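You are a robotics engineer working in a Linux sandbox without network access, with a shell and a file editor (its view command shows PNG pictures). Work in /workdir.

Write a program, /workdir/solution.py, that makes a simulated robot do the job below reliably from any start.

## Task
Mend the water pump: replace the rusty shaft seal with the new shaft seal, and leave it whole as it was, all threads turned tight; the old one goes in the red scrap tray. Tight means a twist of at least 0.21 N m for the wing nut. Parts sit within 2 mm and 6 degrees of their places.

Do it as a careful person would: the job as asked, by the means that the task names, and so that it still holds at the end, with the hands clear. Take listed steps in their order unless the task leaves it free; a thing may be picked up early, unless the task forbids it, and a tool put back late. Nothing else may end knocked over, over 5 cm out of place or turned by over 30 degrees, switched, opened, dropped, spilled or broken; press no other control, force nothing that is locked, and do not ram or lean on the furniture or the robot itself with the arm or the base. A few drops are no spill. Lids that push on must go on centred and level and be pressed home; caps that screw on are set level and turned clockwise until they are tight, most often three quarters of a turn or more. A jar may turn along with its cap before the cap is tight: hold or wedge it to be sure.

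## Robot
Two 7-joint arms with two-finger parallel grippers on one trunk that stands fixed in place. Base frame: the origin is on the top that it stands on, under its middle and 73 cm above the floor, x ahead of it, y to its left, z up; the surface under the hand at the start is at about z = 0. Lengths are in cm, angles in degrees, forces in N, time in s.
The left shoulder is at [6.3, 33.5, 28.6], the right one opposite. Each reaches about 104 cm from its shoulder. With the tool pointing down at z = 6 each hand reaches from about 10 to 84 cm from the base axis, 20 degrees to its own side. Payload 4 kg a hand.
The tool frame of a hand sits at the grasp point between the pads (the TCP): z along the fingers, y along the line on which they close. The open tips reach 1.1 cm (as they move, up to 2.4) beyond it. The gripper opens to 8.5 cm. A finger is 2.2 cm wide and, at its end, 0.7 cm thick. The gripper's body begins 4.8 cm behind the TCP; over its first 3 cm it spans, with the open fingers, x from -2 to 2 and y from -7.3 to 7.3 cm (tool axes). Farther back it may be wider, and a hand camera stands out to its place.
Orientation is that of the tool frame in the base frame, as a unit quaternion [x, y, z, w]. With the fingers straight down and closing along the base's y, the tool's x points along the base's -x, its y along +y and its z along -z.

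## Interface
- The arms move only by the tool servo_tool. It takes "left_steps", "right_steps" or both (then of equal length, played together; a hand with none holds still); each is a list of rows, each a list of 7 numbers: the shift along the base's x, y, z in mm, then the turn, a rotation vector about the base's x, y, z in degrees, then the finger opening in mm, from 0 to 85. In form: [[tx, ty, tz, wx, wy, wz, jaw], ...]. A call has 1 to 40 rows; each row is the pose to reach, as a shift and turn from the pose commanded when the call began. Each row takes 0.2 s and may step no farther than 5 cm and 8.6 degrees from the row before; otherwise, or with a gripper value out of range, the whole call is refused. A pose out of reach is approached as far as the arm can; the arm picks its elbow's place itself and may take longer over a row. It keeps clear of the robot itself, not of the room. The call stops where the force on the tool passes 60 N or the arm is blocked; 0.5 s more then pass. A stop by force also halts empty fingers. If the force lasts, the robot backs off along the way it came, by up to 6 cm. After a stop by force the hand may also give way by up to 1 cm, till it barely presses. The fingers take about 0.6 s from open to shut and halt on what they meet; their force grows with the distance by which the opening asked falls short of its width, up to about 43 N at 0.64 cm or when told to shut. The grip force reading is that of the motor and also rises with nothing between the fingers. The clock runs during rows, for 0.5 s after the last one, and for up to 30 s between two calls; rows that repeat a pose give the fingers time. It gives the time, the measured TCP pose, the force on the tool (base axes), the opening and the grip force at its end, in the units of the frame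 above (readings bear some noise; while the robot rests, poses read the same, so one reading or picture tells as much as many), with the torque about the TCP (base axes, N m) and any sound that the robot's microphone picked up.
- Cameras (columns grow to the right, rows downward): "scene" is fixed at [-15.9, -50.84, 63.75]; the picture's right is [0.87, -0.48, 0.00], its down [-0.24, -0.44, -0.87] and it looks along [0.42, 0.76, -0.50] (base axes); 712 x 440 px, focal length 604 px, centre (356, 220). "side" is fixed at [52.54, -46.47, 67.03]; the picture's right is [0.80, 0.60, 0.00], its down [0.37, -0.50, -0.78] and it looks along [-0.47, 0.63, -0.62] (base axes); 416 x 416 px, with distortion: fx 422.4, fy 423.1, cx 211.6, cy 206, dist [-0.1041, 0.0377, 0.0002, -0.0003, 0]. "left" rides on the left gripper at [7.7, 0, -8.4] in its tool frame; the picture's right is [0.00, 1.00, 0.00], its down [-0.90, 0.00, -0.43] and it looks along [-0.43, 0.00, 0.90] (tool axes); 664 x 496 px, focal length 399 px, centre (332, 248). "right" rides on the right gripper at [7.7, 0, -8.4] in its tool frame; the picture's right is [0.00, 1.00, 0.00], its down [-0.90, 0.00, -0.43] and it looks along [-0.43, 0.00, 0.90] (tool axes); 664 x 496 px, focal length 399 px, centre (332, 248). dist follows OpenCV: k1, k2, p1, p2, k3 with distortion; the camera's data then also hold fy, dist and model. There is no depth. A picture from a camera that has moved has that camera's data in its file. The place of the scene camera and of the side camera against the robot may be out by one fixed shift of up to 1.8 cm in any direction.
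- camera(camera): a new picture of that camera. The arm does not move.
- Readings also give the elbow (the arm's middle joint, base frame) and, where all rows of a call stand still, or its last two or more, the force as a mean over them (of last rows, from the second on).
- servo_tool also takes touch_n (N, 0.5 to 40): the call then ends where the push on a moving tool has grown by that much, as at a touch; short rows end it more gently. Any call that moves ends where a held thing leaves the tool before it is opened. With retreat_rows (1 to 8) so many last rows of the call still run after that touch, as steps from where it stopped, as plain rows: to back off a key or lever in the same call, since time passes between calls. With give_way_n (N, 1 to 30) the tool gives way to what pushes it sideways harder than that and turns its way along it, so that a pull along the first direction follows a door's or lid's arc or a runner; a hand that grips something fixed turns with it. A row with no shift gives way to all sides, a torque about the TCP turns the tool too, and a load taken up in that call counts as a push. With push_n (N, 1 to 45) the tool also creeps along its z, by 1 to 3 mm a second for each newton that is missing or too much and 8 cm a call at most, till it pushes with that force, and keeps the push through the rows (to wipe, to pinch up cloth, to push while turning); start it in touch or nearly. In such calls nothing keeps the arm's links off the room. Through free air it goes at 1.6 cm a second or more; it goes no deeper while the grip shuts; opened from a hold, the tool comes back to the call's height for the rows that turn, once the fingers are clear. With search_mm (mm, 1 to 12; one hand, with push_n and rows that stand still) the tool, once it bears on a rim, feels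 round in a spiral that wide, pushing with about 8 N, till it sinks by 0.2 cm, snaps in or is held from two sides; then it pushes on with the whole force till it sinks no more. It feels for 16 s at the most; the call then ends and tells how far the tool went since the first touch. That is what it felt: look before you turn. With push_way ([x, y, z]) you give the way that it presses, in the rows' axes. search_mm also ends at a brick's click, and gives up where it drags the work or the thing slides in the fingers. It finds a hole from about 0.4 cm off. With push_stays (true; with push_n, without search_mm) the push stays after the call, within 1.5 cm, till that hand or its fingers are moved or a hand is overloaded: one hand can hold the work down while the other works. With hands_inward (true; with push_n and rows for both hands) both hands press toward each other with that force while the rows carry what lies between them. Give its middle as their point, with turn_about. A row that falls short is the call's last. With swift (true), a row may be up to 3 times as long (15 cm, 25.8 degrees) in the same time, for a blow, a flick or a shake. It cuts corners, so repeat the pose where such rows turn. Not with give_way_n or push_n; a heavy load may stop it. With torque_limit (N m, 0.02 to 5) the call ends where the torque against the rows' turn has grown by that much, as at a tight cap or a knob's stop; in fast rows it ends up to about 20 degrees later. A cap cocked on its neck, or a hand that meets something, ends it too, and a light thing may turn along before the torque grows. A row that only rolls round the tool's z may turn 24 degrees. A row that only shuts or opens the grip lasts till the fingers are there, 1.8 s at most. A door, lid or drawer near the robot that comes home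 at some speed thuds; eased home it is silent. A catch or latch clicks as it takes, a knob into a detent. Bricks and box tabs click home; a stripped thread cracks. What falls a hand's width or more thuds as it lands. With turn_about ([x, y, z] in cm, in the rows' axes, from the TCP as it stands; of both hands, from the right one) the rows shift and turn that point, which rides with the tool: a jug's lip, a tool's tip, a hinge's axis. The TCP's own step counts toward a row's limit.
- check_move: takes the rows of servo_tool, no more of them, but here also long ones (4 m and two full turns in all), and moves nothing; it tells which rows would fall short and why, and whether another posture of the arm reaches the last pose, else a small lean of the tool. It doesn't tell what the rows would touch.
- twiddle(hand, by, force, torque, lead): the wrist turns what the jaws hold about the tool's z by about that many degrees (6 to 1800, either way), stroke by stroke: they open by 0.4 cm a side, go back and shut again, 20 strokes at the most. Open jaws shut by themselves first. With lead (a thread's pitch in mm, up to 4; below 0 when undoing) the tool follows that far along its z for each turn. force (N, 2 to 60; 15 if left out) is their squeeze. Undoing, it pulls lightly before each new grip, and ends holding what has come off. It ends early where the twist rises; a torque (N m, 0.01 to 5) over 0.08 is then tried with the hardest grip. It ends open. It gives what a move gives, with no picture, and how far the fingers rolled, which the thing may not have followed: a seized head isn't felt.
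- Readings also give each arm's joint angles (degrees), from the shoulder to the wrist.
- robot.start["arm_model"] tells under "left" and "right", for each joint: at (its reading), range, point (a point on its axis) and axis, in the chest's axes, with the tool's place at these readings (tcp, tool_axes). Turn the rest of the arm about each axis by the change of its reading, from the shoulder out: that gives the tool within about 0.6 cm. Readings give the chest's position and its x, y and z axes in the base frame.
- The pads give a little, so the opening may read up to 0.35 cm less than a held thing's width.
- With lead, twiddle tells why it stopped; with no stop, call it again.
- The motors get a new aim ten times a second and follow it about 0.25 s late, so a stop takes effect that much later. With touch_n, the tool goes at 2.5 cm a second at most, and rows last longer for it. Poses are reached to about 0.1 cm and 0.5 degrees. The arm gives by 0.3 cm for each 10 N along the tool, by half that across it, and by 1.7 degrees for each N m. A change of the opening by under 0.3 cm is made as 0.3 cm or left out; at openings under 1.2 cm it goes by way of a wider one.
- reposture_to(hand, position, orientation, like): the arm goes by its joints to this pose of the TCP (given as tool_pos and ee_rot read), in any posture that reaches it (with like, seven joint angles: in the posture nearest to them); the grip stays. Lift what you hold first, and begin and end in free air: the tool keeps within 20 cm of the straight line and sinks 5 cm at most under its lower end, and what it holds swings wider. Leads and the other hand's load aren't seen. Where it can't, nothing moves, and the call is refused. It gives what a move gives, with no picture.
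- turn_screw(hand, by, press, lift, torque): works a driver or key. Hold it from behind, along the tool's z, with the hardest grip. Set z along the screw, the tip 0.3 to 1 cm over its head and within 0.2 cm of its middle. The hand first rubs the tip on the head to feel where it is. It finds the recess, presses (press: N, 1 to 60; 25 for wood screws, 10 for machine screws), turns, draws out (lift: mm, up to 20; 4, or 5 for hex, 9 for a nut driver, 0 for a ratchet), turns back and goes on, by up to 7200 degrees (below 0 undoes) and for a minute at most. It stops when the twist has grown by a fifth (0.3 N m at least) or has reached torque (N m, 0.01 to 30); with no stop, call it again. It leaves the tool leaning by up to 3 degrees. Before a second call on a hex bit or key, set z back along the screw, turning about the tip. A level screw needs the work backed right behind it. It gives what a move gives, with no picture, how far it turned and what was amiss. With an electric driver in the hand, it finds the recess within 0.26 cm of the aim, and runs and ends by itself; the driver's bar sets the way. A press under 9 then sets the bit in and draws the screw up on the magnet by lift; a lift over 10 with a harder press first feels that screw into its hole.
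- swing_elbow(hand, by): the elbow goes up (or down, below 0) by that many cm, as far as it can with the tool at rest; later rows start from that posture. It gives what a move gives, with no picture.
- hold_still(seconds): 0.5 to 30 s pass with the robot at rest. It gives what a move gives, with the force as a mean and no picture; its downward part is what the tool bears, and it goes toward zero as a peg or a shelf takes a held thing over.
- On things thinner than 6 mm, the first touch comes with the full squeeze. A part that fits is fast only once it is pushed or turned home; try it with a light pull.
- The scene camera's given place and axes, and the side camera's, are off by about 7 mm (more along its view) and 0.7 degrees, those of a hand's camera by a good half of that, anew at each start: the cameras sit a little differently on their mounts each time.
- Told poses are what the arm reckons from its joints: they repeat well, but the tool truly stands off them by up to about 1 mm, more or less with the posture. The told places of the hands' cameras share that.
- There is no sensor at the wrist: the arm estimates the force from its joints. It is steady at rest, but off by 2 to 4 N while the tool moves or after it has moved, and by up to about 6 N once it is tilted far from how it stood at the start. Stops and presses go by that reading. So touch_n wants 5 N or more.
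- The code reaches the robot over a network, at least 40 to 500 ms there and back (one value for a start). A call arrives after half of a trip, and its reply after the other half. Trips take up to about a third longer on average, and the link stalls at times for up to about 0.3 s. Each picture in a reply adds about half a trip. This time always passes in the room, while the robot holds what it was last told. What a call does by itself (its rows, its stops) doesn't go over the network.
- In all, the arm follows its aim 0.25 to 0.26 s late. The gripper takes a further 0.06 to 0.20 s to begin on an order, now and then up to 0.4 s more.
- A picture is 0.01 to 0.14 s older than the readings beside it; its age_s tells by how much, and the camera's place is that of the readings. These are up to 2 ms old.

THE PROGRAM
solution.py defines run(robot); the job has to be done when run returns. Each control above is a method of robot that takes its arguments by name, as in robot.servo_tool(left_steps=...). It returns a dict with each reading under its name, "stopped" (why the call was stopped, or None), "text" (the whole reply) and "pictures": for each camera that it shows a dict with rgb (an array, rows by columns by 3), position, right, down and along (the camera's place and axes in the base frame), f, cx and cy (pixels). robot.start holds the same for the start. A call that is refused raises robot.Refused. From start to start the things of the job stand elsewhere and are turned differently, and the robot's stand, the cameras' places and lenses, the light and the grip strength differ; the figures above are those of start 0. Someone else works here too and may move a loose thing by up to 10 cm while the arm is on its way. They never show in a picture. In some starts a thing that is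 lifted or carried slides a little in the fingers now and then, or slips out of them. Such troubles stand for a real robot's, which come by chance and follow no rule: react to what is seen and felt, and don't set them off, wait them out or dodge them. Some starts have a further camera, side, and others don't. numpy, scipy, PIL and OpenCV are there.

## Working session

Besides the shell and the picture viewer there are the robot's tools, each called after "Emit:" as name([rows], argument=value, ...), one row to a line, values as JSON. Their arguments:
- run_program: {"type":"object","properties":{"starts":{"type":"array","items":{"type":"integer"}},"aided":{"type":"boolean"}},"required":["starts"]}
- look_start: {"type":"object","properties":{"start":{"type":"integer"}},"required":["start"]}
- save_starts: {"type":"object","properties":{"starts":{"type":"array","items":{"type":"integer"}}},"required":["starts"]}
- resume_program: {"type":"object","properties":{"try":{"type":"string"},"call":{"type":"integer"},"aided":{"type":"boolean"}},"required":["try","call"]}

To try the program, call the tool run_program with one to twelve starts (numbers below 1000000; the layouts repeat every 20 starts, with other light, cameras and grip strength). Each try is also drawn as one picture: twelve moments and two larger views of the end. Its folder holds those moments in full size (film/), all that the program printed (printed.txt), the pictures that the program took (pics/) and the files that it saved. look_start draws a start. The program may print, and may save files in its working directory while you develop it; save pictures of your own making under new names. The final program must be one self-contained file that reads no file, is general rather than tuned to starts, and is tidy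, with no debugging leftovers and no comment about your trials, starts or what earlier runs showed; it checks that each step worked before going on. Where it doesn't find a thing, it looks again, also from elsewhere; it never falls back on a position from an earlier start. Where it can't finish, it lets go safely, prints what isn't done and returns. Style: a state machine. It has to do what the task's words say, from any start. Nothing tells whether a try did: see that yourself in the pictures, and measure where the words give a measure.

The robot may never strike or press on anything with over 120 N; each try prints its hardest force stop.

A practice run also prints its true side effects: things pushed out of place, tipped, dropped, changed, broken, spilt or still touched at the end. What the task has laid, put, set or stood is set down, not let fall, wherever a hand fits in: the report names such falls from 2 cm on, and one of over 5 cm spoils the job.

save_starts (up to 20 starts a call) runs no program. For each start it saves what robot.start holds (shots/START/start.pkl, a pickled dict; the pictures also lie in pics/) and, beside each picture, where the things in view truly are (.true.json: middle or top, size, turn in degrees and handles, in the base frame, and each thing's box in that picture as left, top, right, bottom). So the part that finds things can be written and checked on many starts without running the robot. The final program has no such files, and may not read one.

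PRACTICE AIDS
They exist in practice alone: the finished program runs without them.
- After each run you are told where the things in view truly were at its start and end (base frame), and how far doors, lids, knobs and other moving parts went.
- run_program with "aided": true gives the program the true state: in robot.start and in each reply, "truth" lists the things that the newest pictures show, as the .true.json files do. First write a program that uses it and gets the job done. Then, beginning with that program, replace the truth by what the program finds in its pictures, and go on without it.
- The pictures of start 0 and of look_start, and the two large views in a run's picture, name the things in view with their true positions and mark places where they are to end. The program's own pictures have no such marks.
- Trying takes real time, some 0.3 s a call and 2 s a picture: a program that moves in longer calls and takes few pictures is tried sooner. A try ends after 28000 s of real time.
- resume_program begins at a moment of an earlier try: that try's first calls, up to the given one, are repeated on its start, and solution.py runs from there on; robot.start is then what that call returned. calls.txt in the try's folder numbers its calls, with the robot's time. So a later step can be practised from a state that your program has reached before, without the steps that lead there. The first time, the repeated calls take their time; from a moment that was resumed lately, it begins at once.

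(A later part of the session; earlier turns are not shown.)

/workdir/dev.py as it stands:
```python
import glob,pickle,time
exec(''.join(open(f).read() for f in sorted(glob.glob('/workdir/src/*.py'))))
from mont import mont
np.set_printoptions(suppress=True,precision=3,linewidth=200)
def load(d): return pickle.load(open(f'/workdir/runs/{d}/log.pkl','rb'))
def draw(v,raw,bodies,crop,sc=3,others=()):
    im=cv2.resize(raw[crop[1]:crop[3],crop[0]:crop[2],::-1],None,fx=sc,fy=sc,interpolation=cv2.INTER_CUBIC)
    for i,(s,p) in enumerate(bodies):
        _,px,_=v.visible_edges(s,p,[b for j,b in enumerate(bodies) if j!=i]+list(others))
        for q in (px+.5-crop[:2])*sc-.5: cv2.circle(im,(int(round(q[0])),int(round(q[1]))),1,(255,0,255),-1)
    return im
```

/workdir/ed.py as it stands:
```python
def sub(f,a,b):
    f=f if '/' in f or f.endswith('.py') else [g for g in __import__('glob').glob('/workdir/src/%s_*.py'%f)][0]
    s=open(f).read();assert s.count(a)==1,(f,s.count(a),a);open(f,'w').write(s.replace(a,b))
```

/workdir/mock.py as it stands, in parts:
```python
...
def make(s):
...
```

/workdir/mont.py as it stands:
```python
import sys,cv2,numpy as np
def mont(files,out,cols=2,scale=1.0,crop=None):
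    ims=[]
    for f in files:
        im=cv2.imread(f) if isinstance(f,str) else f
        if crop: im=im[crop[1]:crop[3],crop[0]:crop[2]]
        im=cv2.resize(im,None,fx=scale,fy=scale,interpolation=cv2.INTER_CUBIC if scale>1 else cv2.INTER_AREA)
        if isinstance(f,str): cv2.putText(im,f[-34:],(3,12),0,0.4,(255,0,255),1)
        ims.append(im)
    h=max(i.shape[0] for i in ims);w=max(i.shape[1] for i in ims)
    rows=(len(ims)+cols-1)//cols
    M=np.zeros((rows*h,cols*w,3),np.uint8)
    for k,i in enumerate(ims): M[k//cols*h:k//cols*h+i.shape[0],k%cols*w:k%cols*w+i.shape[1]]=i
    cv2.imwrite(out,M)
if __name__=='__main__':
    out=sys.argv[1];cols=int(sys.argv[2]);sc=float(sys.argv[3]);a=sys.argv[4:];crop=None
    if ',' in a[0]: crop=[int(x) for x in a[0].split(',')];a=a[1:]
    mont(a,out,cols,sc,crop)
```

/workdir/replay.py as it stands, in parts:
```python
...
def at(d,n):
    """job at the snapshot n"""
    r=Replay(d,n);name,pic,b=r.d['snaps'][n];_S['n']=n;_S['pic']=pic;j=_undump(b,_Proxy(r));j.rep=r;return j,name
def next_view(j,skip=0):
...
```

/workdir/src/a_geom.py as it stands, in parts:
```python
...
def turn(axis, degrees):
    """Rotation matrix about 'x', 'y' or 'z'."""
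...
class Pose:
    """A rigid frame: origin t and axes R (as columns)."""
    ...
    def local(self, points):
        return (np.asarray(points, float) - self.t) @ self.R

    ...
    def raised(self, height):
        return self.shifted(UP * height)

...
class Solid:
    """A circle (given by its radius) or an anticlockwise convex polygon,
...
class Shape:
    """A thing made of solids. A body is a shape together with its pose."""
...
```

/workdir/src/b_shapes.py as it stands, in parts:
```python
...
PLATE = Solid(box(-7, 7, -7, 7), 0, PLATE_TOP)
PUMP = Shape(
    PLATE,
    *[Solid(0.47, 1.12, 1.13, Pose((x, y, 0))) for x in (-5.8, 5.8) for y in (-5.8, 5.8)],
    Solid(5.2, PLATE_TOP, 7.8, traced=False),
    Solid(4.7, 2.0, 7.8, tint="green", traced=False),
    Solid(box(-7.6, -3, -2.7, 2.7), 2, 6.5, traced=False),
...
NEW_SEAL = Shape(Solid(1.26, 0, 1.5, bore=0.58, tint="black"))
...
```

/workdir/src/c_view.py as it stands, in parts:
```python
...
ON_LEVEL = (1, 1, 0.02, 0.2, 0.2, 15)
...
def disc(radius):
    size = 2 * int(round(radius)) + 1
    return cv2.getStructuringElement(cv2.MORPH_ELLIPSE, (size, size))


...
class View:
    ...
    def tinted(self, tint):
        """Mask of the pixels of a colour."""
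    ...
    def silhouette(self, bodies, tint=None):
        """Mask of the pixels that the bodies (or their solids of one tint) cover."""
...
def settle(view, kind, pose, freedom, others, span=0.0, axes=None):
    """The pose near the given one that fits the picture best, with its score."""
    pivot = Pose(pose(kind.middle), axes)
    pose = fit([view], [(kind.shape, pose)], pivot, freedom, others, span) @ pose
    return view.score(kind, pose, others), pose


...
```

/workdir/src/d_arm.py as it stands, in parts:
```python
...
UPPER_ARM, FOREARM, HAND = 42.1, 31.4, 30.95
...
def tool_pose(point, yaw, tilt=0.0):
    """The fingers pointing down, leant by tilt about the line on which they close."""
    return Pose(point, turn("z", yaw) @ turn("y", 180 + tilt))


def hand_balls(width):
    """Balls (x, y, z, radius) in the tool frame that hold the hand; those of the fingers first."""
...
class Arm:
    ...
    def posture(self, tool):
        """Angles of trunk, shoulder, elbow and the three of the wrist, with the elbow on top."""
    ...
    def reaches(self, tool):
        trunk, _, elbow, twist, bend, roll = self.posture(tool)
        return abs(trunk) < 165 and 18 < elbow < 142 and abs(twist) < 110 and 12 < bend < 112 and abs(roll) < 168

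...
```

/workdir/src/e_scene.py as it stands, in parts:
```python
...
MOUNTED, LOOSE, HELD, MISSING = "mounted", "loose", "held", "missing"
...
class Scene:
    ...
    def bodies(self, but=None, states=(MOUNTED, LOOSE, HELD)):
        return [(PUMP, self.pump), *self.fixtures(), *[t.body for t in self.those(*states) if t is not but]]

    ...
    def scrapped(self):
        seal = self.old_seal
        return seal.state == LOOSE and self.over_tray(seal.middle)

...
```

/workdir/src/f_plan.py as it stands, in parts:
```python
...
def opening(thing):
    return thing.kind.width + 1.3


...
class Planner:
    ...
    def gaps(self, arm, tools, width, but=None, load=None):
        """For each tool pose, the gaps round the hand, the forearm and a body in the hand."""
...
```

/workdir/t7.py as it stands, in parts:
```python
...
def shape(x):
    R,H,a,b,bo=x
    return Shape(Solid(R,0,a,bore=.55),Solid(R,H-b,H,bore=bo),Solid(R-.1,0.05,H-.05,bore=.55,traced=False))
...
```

View /workdir/v/a.png

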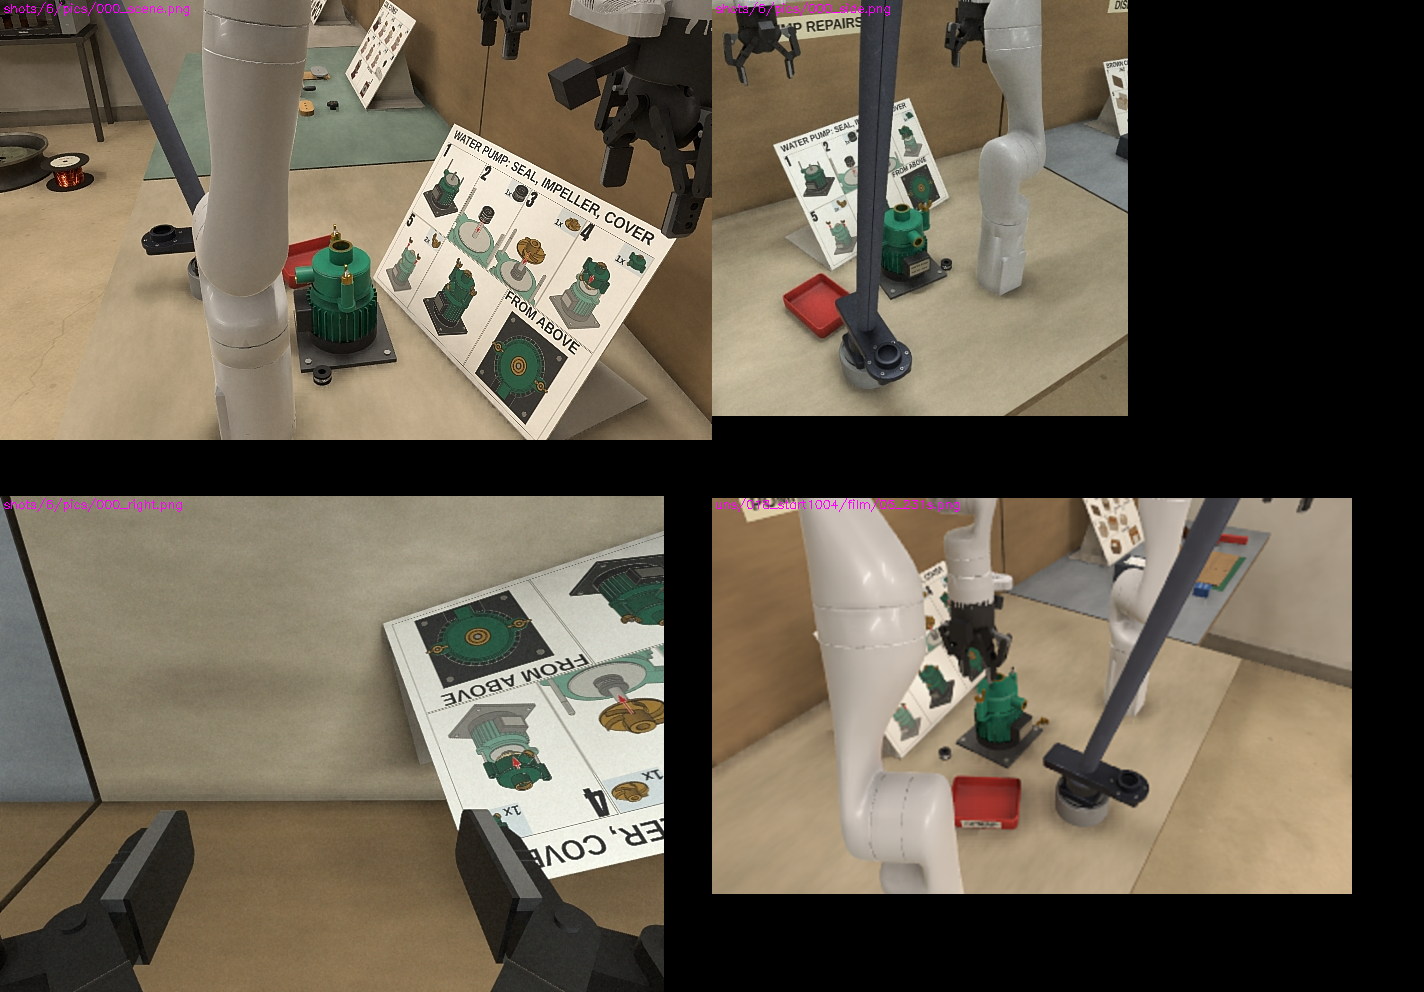

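```bash
cd /workdir && P=runs/018_start1004/pics; python3 mont.py v/a.png 2 1.0 $P/074_left.png $P/272_left.png $P/276_left.png $P/279_left.png; sed -n 55,80p runs/018_start1004/calls.txt | cut -c1-200
```

```text
55 206.2 s servo_tool
56 207.4 s reposture_to
57 207.8 s camera
58 210.2 s servo_tool
59 213.3 s servo_tool
60 215.0 s servo_tool
61 216.8 s servo_tool
62 218.3 s servo_tool
63 220.7 s servo_tool
64 221.9 s servo_tool
65 223.6 s servo_tool
66 225.2 s servo_tool
67 225.6 s camera
68 227.6 s servo_tool
69 230.9 s servo_tool
70 232.0 s reposture_to
71 232.4 s camera
72 235.1 s servo_tool
73 236.1 s servo_tool
74 238.2 s servo_tool
75 241.7 s servo_tool
76 246.4 s servo_tool
77 251.1 s servo_tool
78 255.7 s servo_tool
79 260.6 s servo_tool
80 265.3 s servo_tool
```

View /workdir/v/a.png

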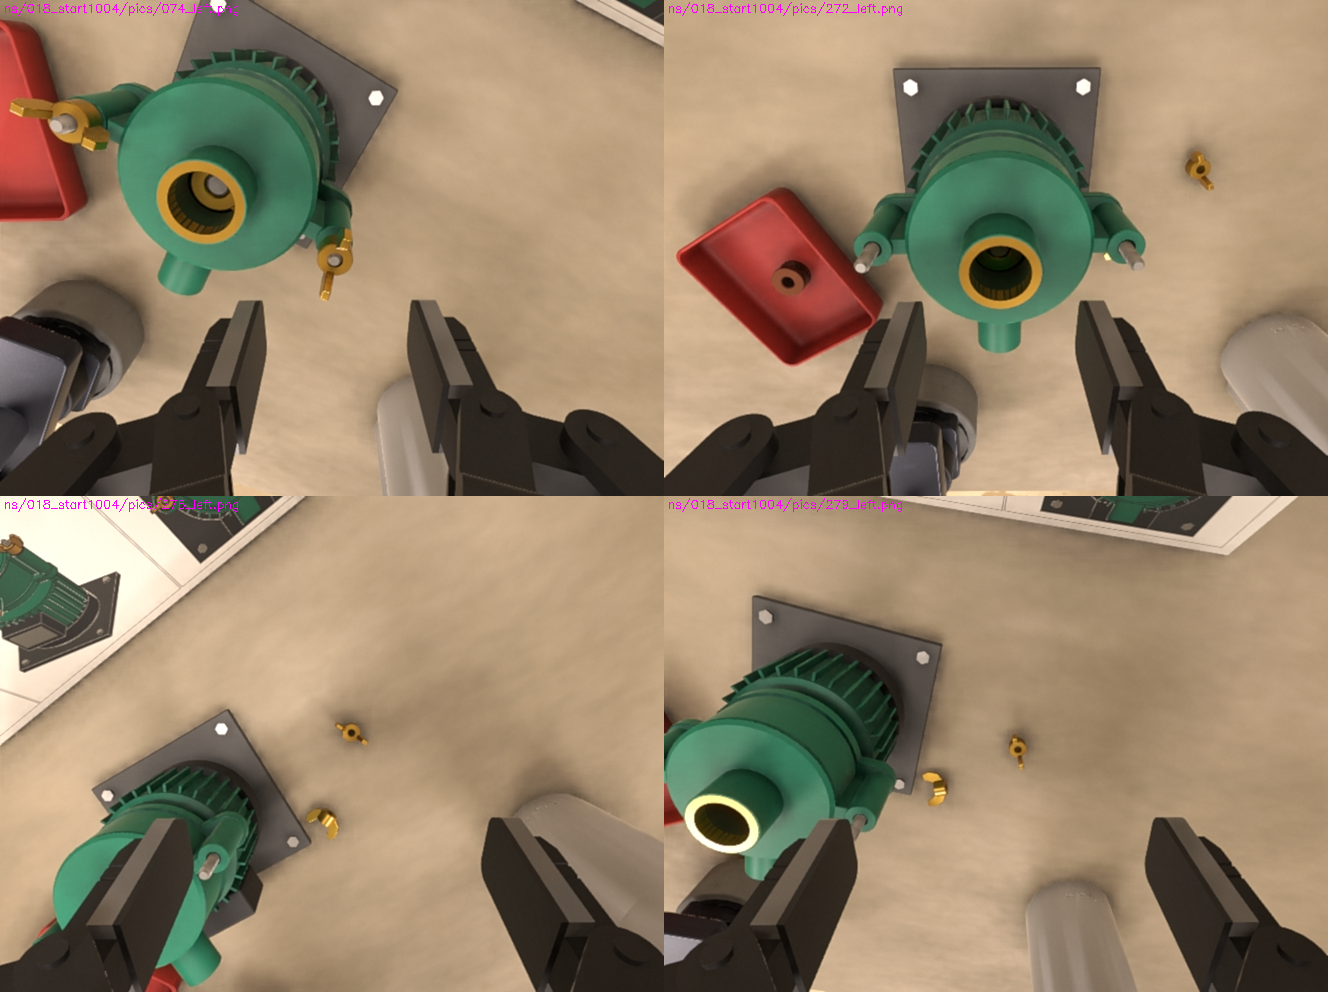

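```bash
cd /workdir && cat > t9.py <<'E'
from dev import *
import json
ims=[]
for s in range(20):
    try: st=pickle.load(open(f'shots/{s}/start.pkl','rb'))
    except: continue
    for cam in ('scene','side'):
        p=st['pictures'].get(cam)
        if not p: continue
        C=Pose(p['position'],np.c_[p['right'],p['down'],p['along']]);im=np.array(p['rgb'])[...,::-1].copy();H,W=im.shape[:2]
        for side in ('left','right'):
            tool=Pose(st[side+'_tool_pos'],Rotation.from_quat(st[side+'_ee_rot']).as_matrix())
            q=C.local(tool([(0,0,-2),(0,0,-19)]));uv=q[:,:2]/q[:,2:]*p['f']+(p['cx'],p['cy'])
            if (q[:,2]>10).all() and (uv>5).all() and (uv<(W-40,H)).all(): print(s,cam,side,uv.round().ravel(),(p['f']/q[0,2]).round(1),tool.local(C.t).round())
E
python3 t9.py; ls runs/017_start0/film runs/017_start0/pics | head -40 | tr '\n' ' '
```

```text
1 side left [ 92. 129.  74.  55.] 4.9 [ 62.  54. -68.]
2 scene left [178. 147. 156.  35.] 6.7 [ 77.  31. -47.]
2 side left [221. 136. 222.  94.] 2.9 [ 102.  -96. -108.]
2 side right [293. 177. 301. 132.] 3.3 [  96.  -61. -102.]
3 side right [278. 165. 301.  40.] 9.0 [ 12. -32. -46.]
4 side left [135. 129. 129.  73.] 3.4 [120.  67. -64.]
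4 side right [234. 107. 235.  55.] 3.1 [115. 102. -65.]
5 scene left [277. 114. 271.  49.] 4.1 [115.  62. -80.]
5 scene right [363.  99. 364.  43.] 3.5 [123.  94. -90.]
7 side left [110. 136. 102.  88.] 3.2 [106.  73. -95.]
7 side right [204.  89. 203.  44.] 2.8 [104. 113. -96.]
8 scene left [440. 110. 448.  28.] 5.0 [ 64. -82. -68.]
8 scene right [621. 218. 654. 136.] 5.9 [ 76. -44. -73.]
8 side left [ 85. 121.  57.  23.] 5.6 [ 51.  36. -43.]
9 scene right [590. 184. 639.  59.] 8.4 [ 57. -17. -52.]
9 side left [108. 139.  92.  72.] 4.8 [ 68.  37. -77.]
9 side right [202.  80. 201.  16.] 4.1 [ 71.  67. -80.]
10 scene left [526. 191. 578.  68.] 9.0 [-17. -38. -49.]
10 scene right [190. 248. 121. 102.] 11.3 [-29.  -4. -42.]
10 side left [134. 151. 129.  98.] 3.2 [109.  90. -69.]
10 side right [232. 109. 234.  57.] 3.0 [ 97. 123. -62.]
11 side left [148. 133. 142.  80.] 3.5 [ 86.  81. -87.]
11 side right [217.  90. 217.  45.] 2.8 [ 93. 123. -97.]
12 side right [336. 271. 360. 212.] 5.8 [ 19. -44. -77.]
13 side right [344. 199. 369. 130.] 5.7 [ 43. -35. -72.]
14 scene left [121. 160.  81.  19.] 8.4 [ 63.  23. -41.]
14 side left [182. 100. 180.  18.] 4.5 [ 69. -67. -32.]
15 side left [213.  92. 213.  14.] 4.0 [ 44. -73. -27.]
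16 scene left [294. 193. 284.  98.] 6.8 [ -9.  63. -65.]
16 side left [138. 131. 123.  88.] 5.0 [ 43. -11. -94.]
16 side right [311. 116. 330.  70.] 5.0 [ 43.  23. -93.]
17 scene left [211. 137. 195.  49.] 5.5 [ 71.  65. -62.]
17 side left [106. 178.  72.  61.] 7.2 [ -9.  40. -38.]
18 scene left [278. 159. 272.  95.] 4.1 [ 92.  91. -80.]
18 scene right [399. 110. 402.  54.] 3.4 [ 86. 136. -83.]
19 scene left [190. 156. 177.  73.] 5.0 [ 69.  90. -55.]
19 scene right [311.  82. 308.   7.] 4.2 [ 59. 126. -50.]
19 side left [245. 100. 248.  33.] 3.6 [ 81. -51. -39.]
runs/017_start0/film: 00_0s.png 01_51s.png 02_80s.png 03_135s.png 04_193s.png 05_242s.png 06_347s.png 07_427s.png 08_589s.png 09_809s.png 10_901s.png 11_1016s.png  runs/017_start0/pics: 000_left.json 000_left.png 000_right.json 000_right.png 000_scene.json 000_scene.png 000_side.json 000_side.png 003_left.json 003_left.png 004_right.json 004_right.png 010_left.json 010_left.png 014_left.json 014_left.png 018_left.json 018_left.png 022_left.json 022_left.png 028_left.json 028_left.png 079_left.json 079_left.png 084_left.json 
```

```bash
cd /workdir && cat > t9.py <<'E'
from dev import *
ims=[]
for s,cam,side in ((3,'side','right'),(10,'scene','left'),(17,'side','left'),(14,'scene','left'),(9,'scene','right'),(10,'scene','right')):
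    st=pickle.load(open(f'shots/{s}/start.pkl','rb'));p=st['pictures'][cam]
    C=Pose(p['position'],np.c_[p['right'],p['down'],p['along']]);im=np.array(p['rgb'])[...,::-1].copy()
    tool=Pose(st[side+'_tool_pos'],Rotation.from_quat(st[side+'_ee_rot']).as_matrix())
    B=hand_balls(8.5);q=C.local(tool(np.vstack([B[:,:3],(0,0,-11)])));xy=q[:,:2]/q[:,2:]
    if 'dist' in p: r2=(xy**2).sum(1,keepdims=True);xy=xy*(1+p['dist'][0]*r2+p['dist'][1]*r2**2)
    uv=xy*p['f']+(p['cx'],p['cy']);k=17/(p['f']/q[-1,2]);M=np.array([[k,0,240-k*uv[-1,0]],[0,k,260-k*uv[-1,1]]])
    im=cv2.warpAffine((255*(im/255)**.6).astype(np.uint8),M,(480,520),flags=cv2.INTER_CUBIC)
    for b,u,z in list(zip(B,uv,q[:,2]))[16:]: cv2.circle(im,tuple((u*k+M[:,2]).round().astype(int)),int(b[3]*p['f']/z*k),(0,0,255),1)
    ims.append(im)
mont(ims,'v/a.png',3)
E
python3 t9.py
```

```text
(no output)
```

View /workdir/v/a.png

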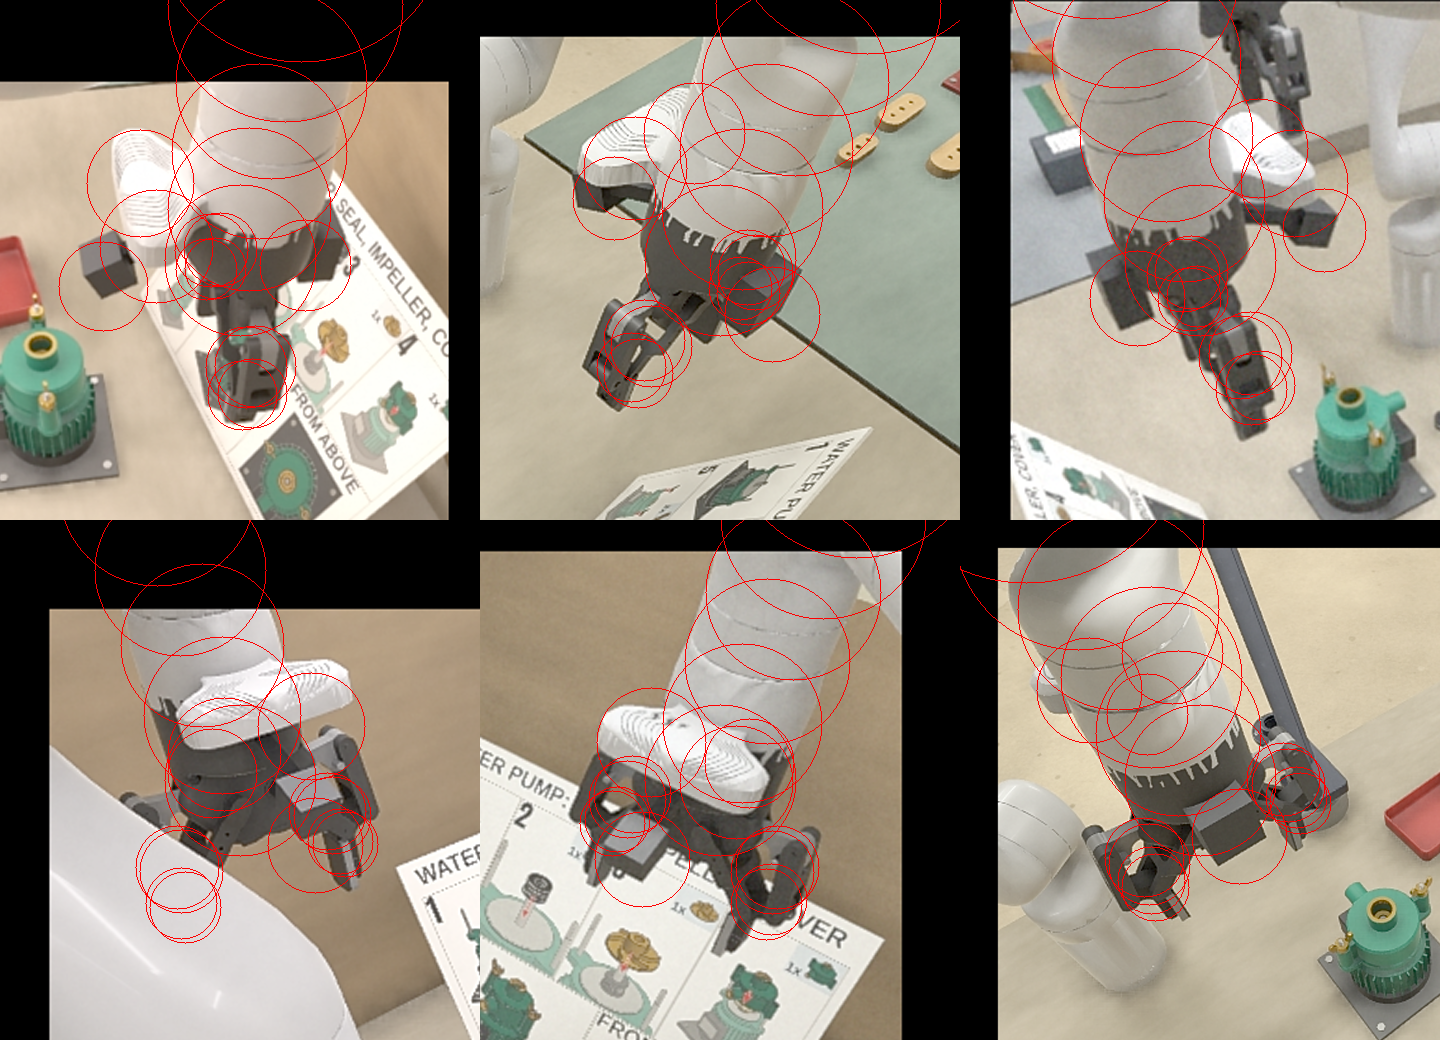

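```bash
cd /workdir && cp -r src old/src_018 && python3 - <<'E'
from ed import sub
sub('d','''    balls += [(0, 0, -z, 4.5) for z in (11, 15, 19, 23)] + [(0, 0, -27, 5), (0, 0, -HAND, 5.8)]
    balls += [(8.2, 0, -10, 2.7), (-4.2, 0, -10, 2.8), (5.7, 2.5, -15.4, 3), (5.7, -2.5, -15.4, 3)]
''','''    balls += [(0, 0, -z, 4.1) for z in np.arange(10.5, 24, 2.5)] + [(0, 0, -27, 4.8), (0, 0, -HAND, 5.6)]
    balls += [(8.2, 0, -9.8, 2.3), (-4.1, 0, -10.3, 2.6)] + [(5.7, y, -15.4, 2.4) for y in (-2.8, 0, 2.8)]
''')
sub('e','Solid(5.5, 0, 76))','Solid(5.3, 33, 76))')
E
cat > t5.py <<'E'
from mock import *
j=make(6);sc=j.scene;th=sc.new_seal
for t in (*sc.nuts,sc.cover,sc.impeller,sc.old_seal): t.state=MISSING
for arm in j.arms:
  for side in (0,8,-8):
    o=[]
    for tilt in range(-60,61,5):
        for yaw in range(0,360,5):
            tool=Pose(th.middle,tool_pose((0,0,0),yaw,tilt).R@turn('x',side))@Pose((0,0,-1.9));tools=[tool.raised(h) for h in (0,2.5,5)]
            G=j.planner.gaps(arm,tools,opening(th),th).min(0);o.append((round(G[8:].min(),1),G[8:].argmin()+8,yaw,tilt,arm.reaches(tool),arm.posture(tool).round()[2:5]))
    o.sort(key=lambda x:-x[0])
    print(arm.side,side);print('  ','|'.join(' '.join(map(str,x)) for x in o[:4]));print('  ','|'.join(' '.join(map(str,x[:4])) for x in [x for x in o if x[4]][:12]))
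E
python3 t5.py
```

```text
left 0
   1.0 10 305 55 False [  0. -22. 135.]|0.9 21 300 55 False [  0. -18. 137.]|0.8 12 305 50 False [  0. -19. 132.]|0.7 12 310 55 False [  0. -25. 134.]
   -0.1 24 205 0|-0.1 24 210 0|-0.2 32 215 0|-0.4 17 200 0|-0.5 32 220 0|-0.5 32 225 0|-0.5 32 230 0|-0.5 32 260 0|-0.5 32 265 0|-0.6 15 125 -25|-0.6 12 305 25|-0.7 22 120 -25
left 8
   1.0 10 295 50 False [  0. -20. 132.]|0.8 12 295 45 False [  0. -18. 129.]|0.8 21 290 55 False [  0. -18. 137.]|0.8 10 295 55 False [  0. -22. 136.]
   -0.0 33 215 0|-0.0 32 220 0|-0.0 30 270 10|-0.1 24 270 5|-0.2 24 210 -5|-0.2 30 210 0|-0.2 31 245 5|-0.3 17 205 -5|-0.3 24 215 -5|-0.3 32 225 0|-0.3 32 265 5|-0.4 32 250 5
left -8
   0.8 15 115 -45 False [  0. -18. 129.]|0.8 21 310 50 False [  0. -16. 134.]|0.8 11 310 55 False [  0. -18. 137.]|0.8 11 315 55 False [  0. -22. 136.]
   -0.1 22 110 -25|-0.2 33 95 -10|-0.3 15 110 -20|-0.3 20 100 -15|-0.3 15 105 -15|-0.3 33 90 -10|-0.3 23 100 -10|-0.4 15 115 -25|-0.4 20 105 -20|-0.4 30 95 -15|-0.4 17 210 5|-0.5 33 90 -5
right 0
   1.0 10 305 55 False [136.  30.  42.]|0.8 12 305 50 False [139.  34.  37.]|0.7 12 310 55 False [134.  28.  43.]|0.7 33 310 60 False [130.  26.  48.]
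   0.6 21 300 50|0.1 15 130 -45|-0.2 15 135 -45|-0.3 32 120 -50|-0.3 32 125 -50|-0.3 32 130 -50|-0.3 32 135 -50|-0.4 15 140 -50|-0.6 15 140 -45|-0.7 15 145 -50|-1.0 15 145 -45|-1.2 19 150 -50
right 8
   1.0 10 295 50 False [139.  33.  37.]|0.8 12 295 45 False [143.  37.  33.]|0.8 10 295 55 False [135.  30.  42.]|0.8 10 300 55 False [134.  28.  44.]
   0.1 15 140 -45|-0.3 15 145 -45|-0.4 32 130 -50|-0.4 32 135 -50|-0.4 32 140 -50|-0.4 32 145 -50|-0.5 15 150 -50|-0.7 15 150 -45|-0.9 15 155 -50|-1.0 15 155 -45|-1.2 19 160 -50|-1.2 15 155 -40
right -8
   0.8 15 115 -45 False [143.  37.  33.]|0.8 21 310 50 True [141.  36.  35.]|0.8 11 315 55 True [135.  30.  42.]|0.7 12 315 50 True [139.  34.  37.]
   0.8 21 310 50|0.8 11 315 55|0.7 12 315 50|0.6 15 315 60|0.5 12 320 55|0.4 15 120 -45|0.3 12 320 50|0.2 38 310 55|0.1 12 320 45|-0.0 15 125 -45|-0.1 12 325 50|-0.3 12 325 45
```

```bash
cd /workdir && cat > t10.py <<'E'
from replay import *
import io,contextlib
ims=[]
for d in sorted(glob.glob('runs/018_*')+glob.glob('runs/017_*')):
    d=d[5:];S=pickle.load(open(f'runs/{d}/log.pkl','rb'))['snaps']
    for n in sorted(S):
        j,name=at(d,n)
        if j.thing is j.scene.old_seal and j.scene.scrapped(): break
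    else: continue
    v=next_view(j);sc=j.scene;L=(v.colour-v.lens.bench)[...,2];th=sc.new_seal
    s,p=settle(v,th.kind,th.pose,ON_LEVEL,sc.bodies(th),.5)
    m=cv2.erode(v.silhouette([(NEW_SEAL,p)]),disc(2))*v.field>0
    rest=Shape(*PUMP.solids[1:]);pl=(cv2.erode(v.silhouette([(Shape(PLATE),sc.pump)]),disc(4))*v.field)>cv2.dilate(v.silhouette([(rest,sc.pump)]),disc(3))
    print(d,'seal',np.percentile(L[m],[10,50,75,90]),'plate',np.percentile(L[pl],[2,10,50]) if pl.sum()>50 else '')
    if len(ims)<6 and d[2]=='8':
        v=next_view(j,1);L=(v.colour-v.lens.bench)[...,2];b=v.tinted('black')>0;im=v.raw[...,::-1].copy();im2=im.copy();im2[b]=(255,0,0);im2[b&(L<-1.25)]=(0,0,255);ims+=[im,im2]
mont(ims,'v/a.png',2,.7)
E
python3 t10.py
```

```text
017_start0 seal [-2.82 -1.35 -1.29 -1.23] plate [-1.35 -0.95 -0.64]
017_start10 seal [-2.86 -1.22 -1.19 -1.16] plate [-0.92 -0.69 -0.43]
017_start11 seal [-3.06 -1.57 -1.42 -1.3 ] plate [-1.47 -1.34 -0.88]
017_start12 seal [-3.09 -1.59 -1.47 -1.4 ] plate [-1.49 -1.3  -1.04]
017_start14 seal [-2.74 -1.51 -1.33 -1.24] plate [-1.03 -0.67 -0.47]
017_start17 seal [-2.72 -1.62 -1.33 -1.26] plate [-1.46 -1.35 -0.93]
017_start19 seal [-2.33 -1.22 -1.14 -1.  ] plate [-1.11 -1.03 -0.75]
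017_start3 seal [-2.49 -1.29 -1.23 -1.17] plate [-1.34 -1.16 -0.61]
017_start4 seal [-2.85 -1.4  -1.32 -1.22] plate [-1.5  -1.09 -0.71]
017_start5 seal [-2.96 -1.3  -1.23 -1.14] plate [-1.55 -1.41 -0.72]
017_start8 seal [-2.9  -1.39 -1.33 -1.26] plate [-1.51 -1.27 -0.88]
017_start9 seal [-2.83 -1.16 -1.13 -0.99] plate 
018_start1004 seal [-2.78 -1.24 -1.18 -1.12] plate [-1.31 -0.91 -0.7 ]
018_start101 seal [-3.1  -1.31 -1.27 -1.22] plate [-0.8  -0.62 -0.41]
018_start127 seal [-2.47 -1.5  -1.31 -1.25] plate [-1.41 -1.32 -1.06]
018_start20011 seal [-2.78 -1.36 -1.26 -1.21] plate [-1.35 -1.21 -0.72]
018_start22 seal [-3.29 -1.31 -1.25 -1.2 ] plate [-1.34 -1.14 -0.77]
018_start300009 seal [-2.79 -0.99 -0.96 -0.87] plate 
018_start33 seal [-3.2  -1.61 -1.52 -1.39] plate [-1.61 -1.44 -0.84]
018_start5005 seal [-2.74 -1.23 -1.18 -1.13] plate [-1.43 -1.21 -0.8 ]
018_start55 seal [-2.87 -1.63 -1.57 -1.49] plate [-1.54 -1.21 -0.73]
018_start76 seal [-3.26 -1.62 -1.53 -1.45] plate [-1.94 -1.3  -0.96]
018_start98 seal [-2.02 -1.21 -1.15 -1.06] plate [-1.07 -0.89 -0.65]
```

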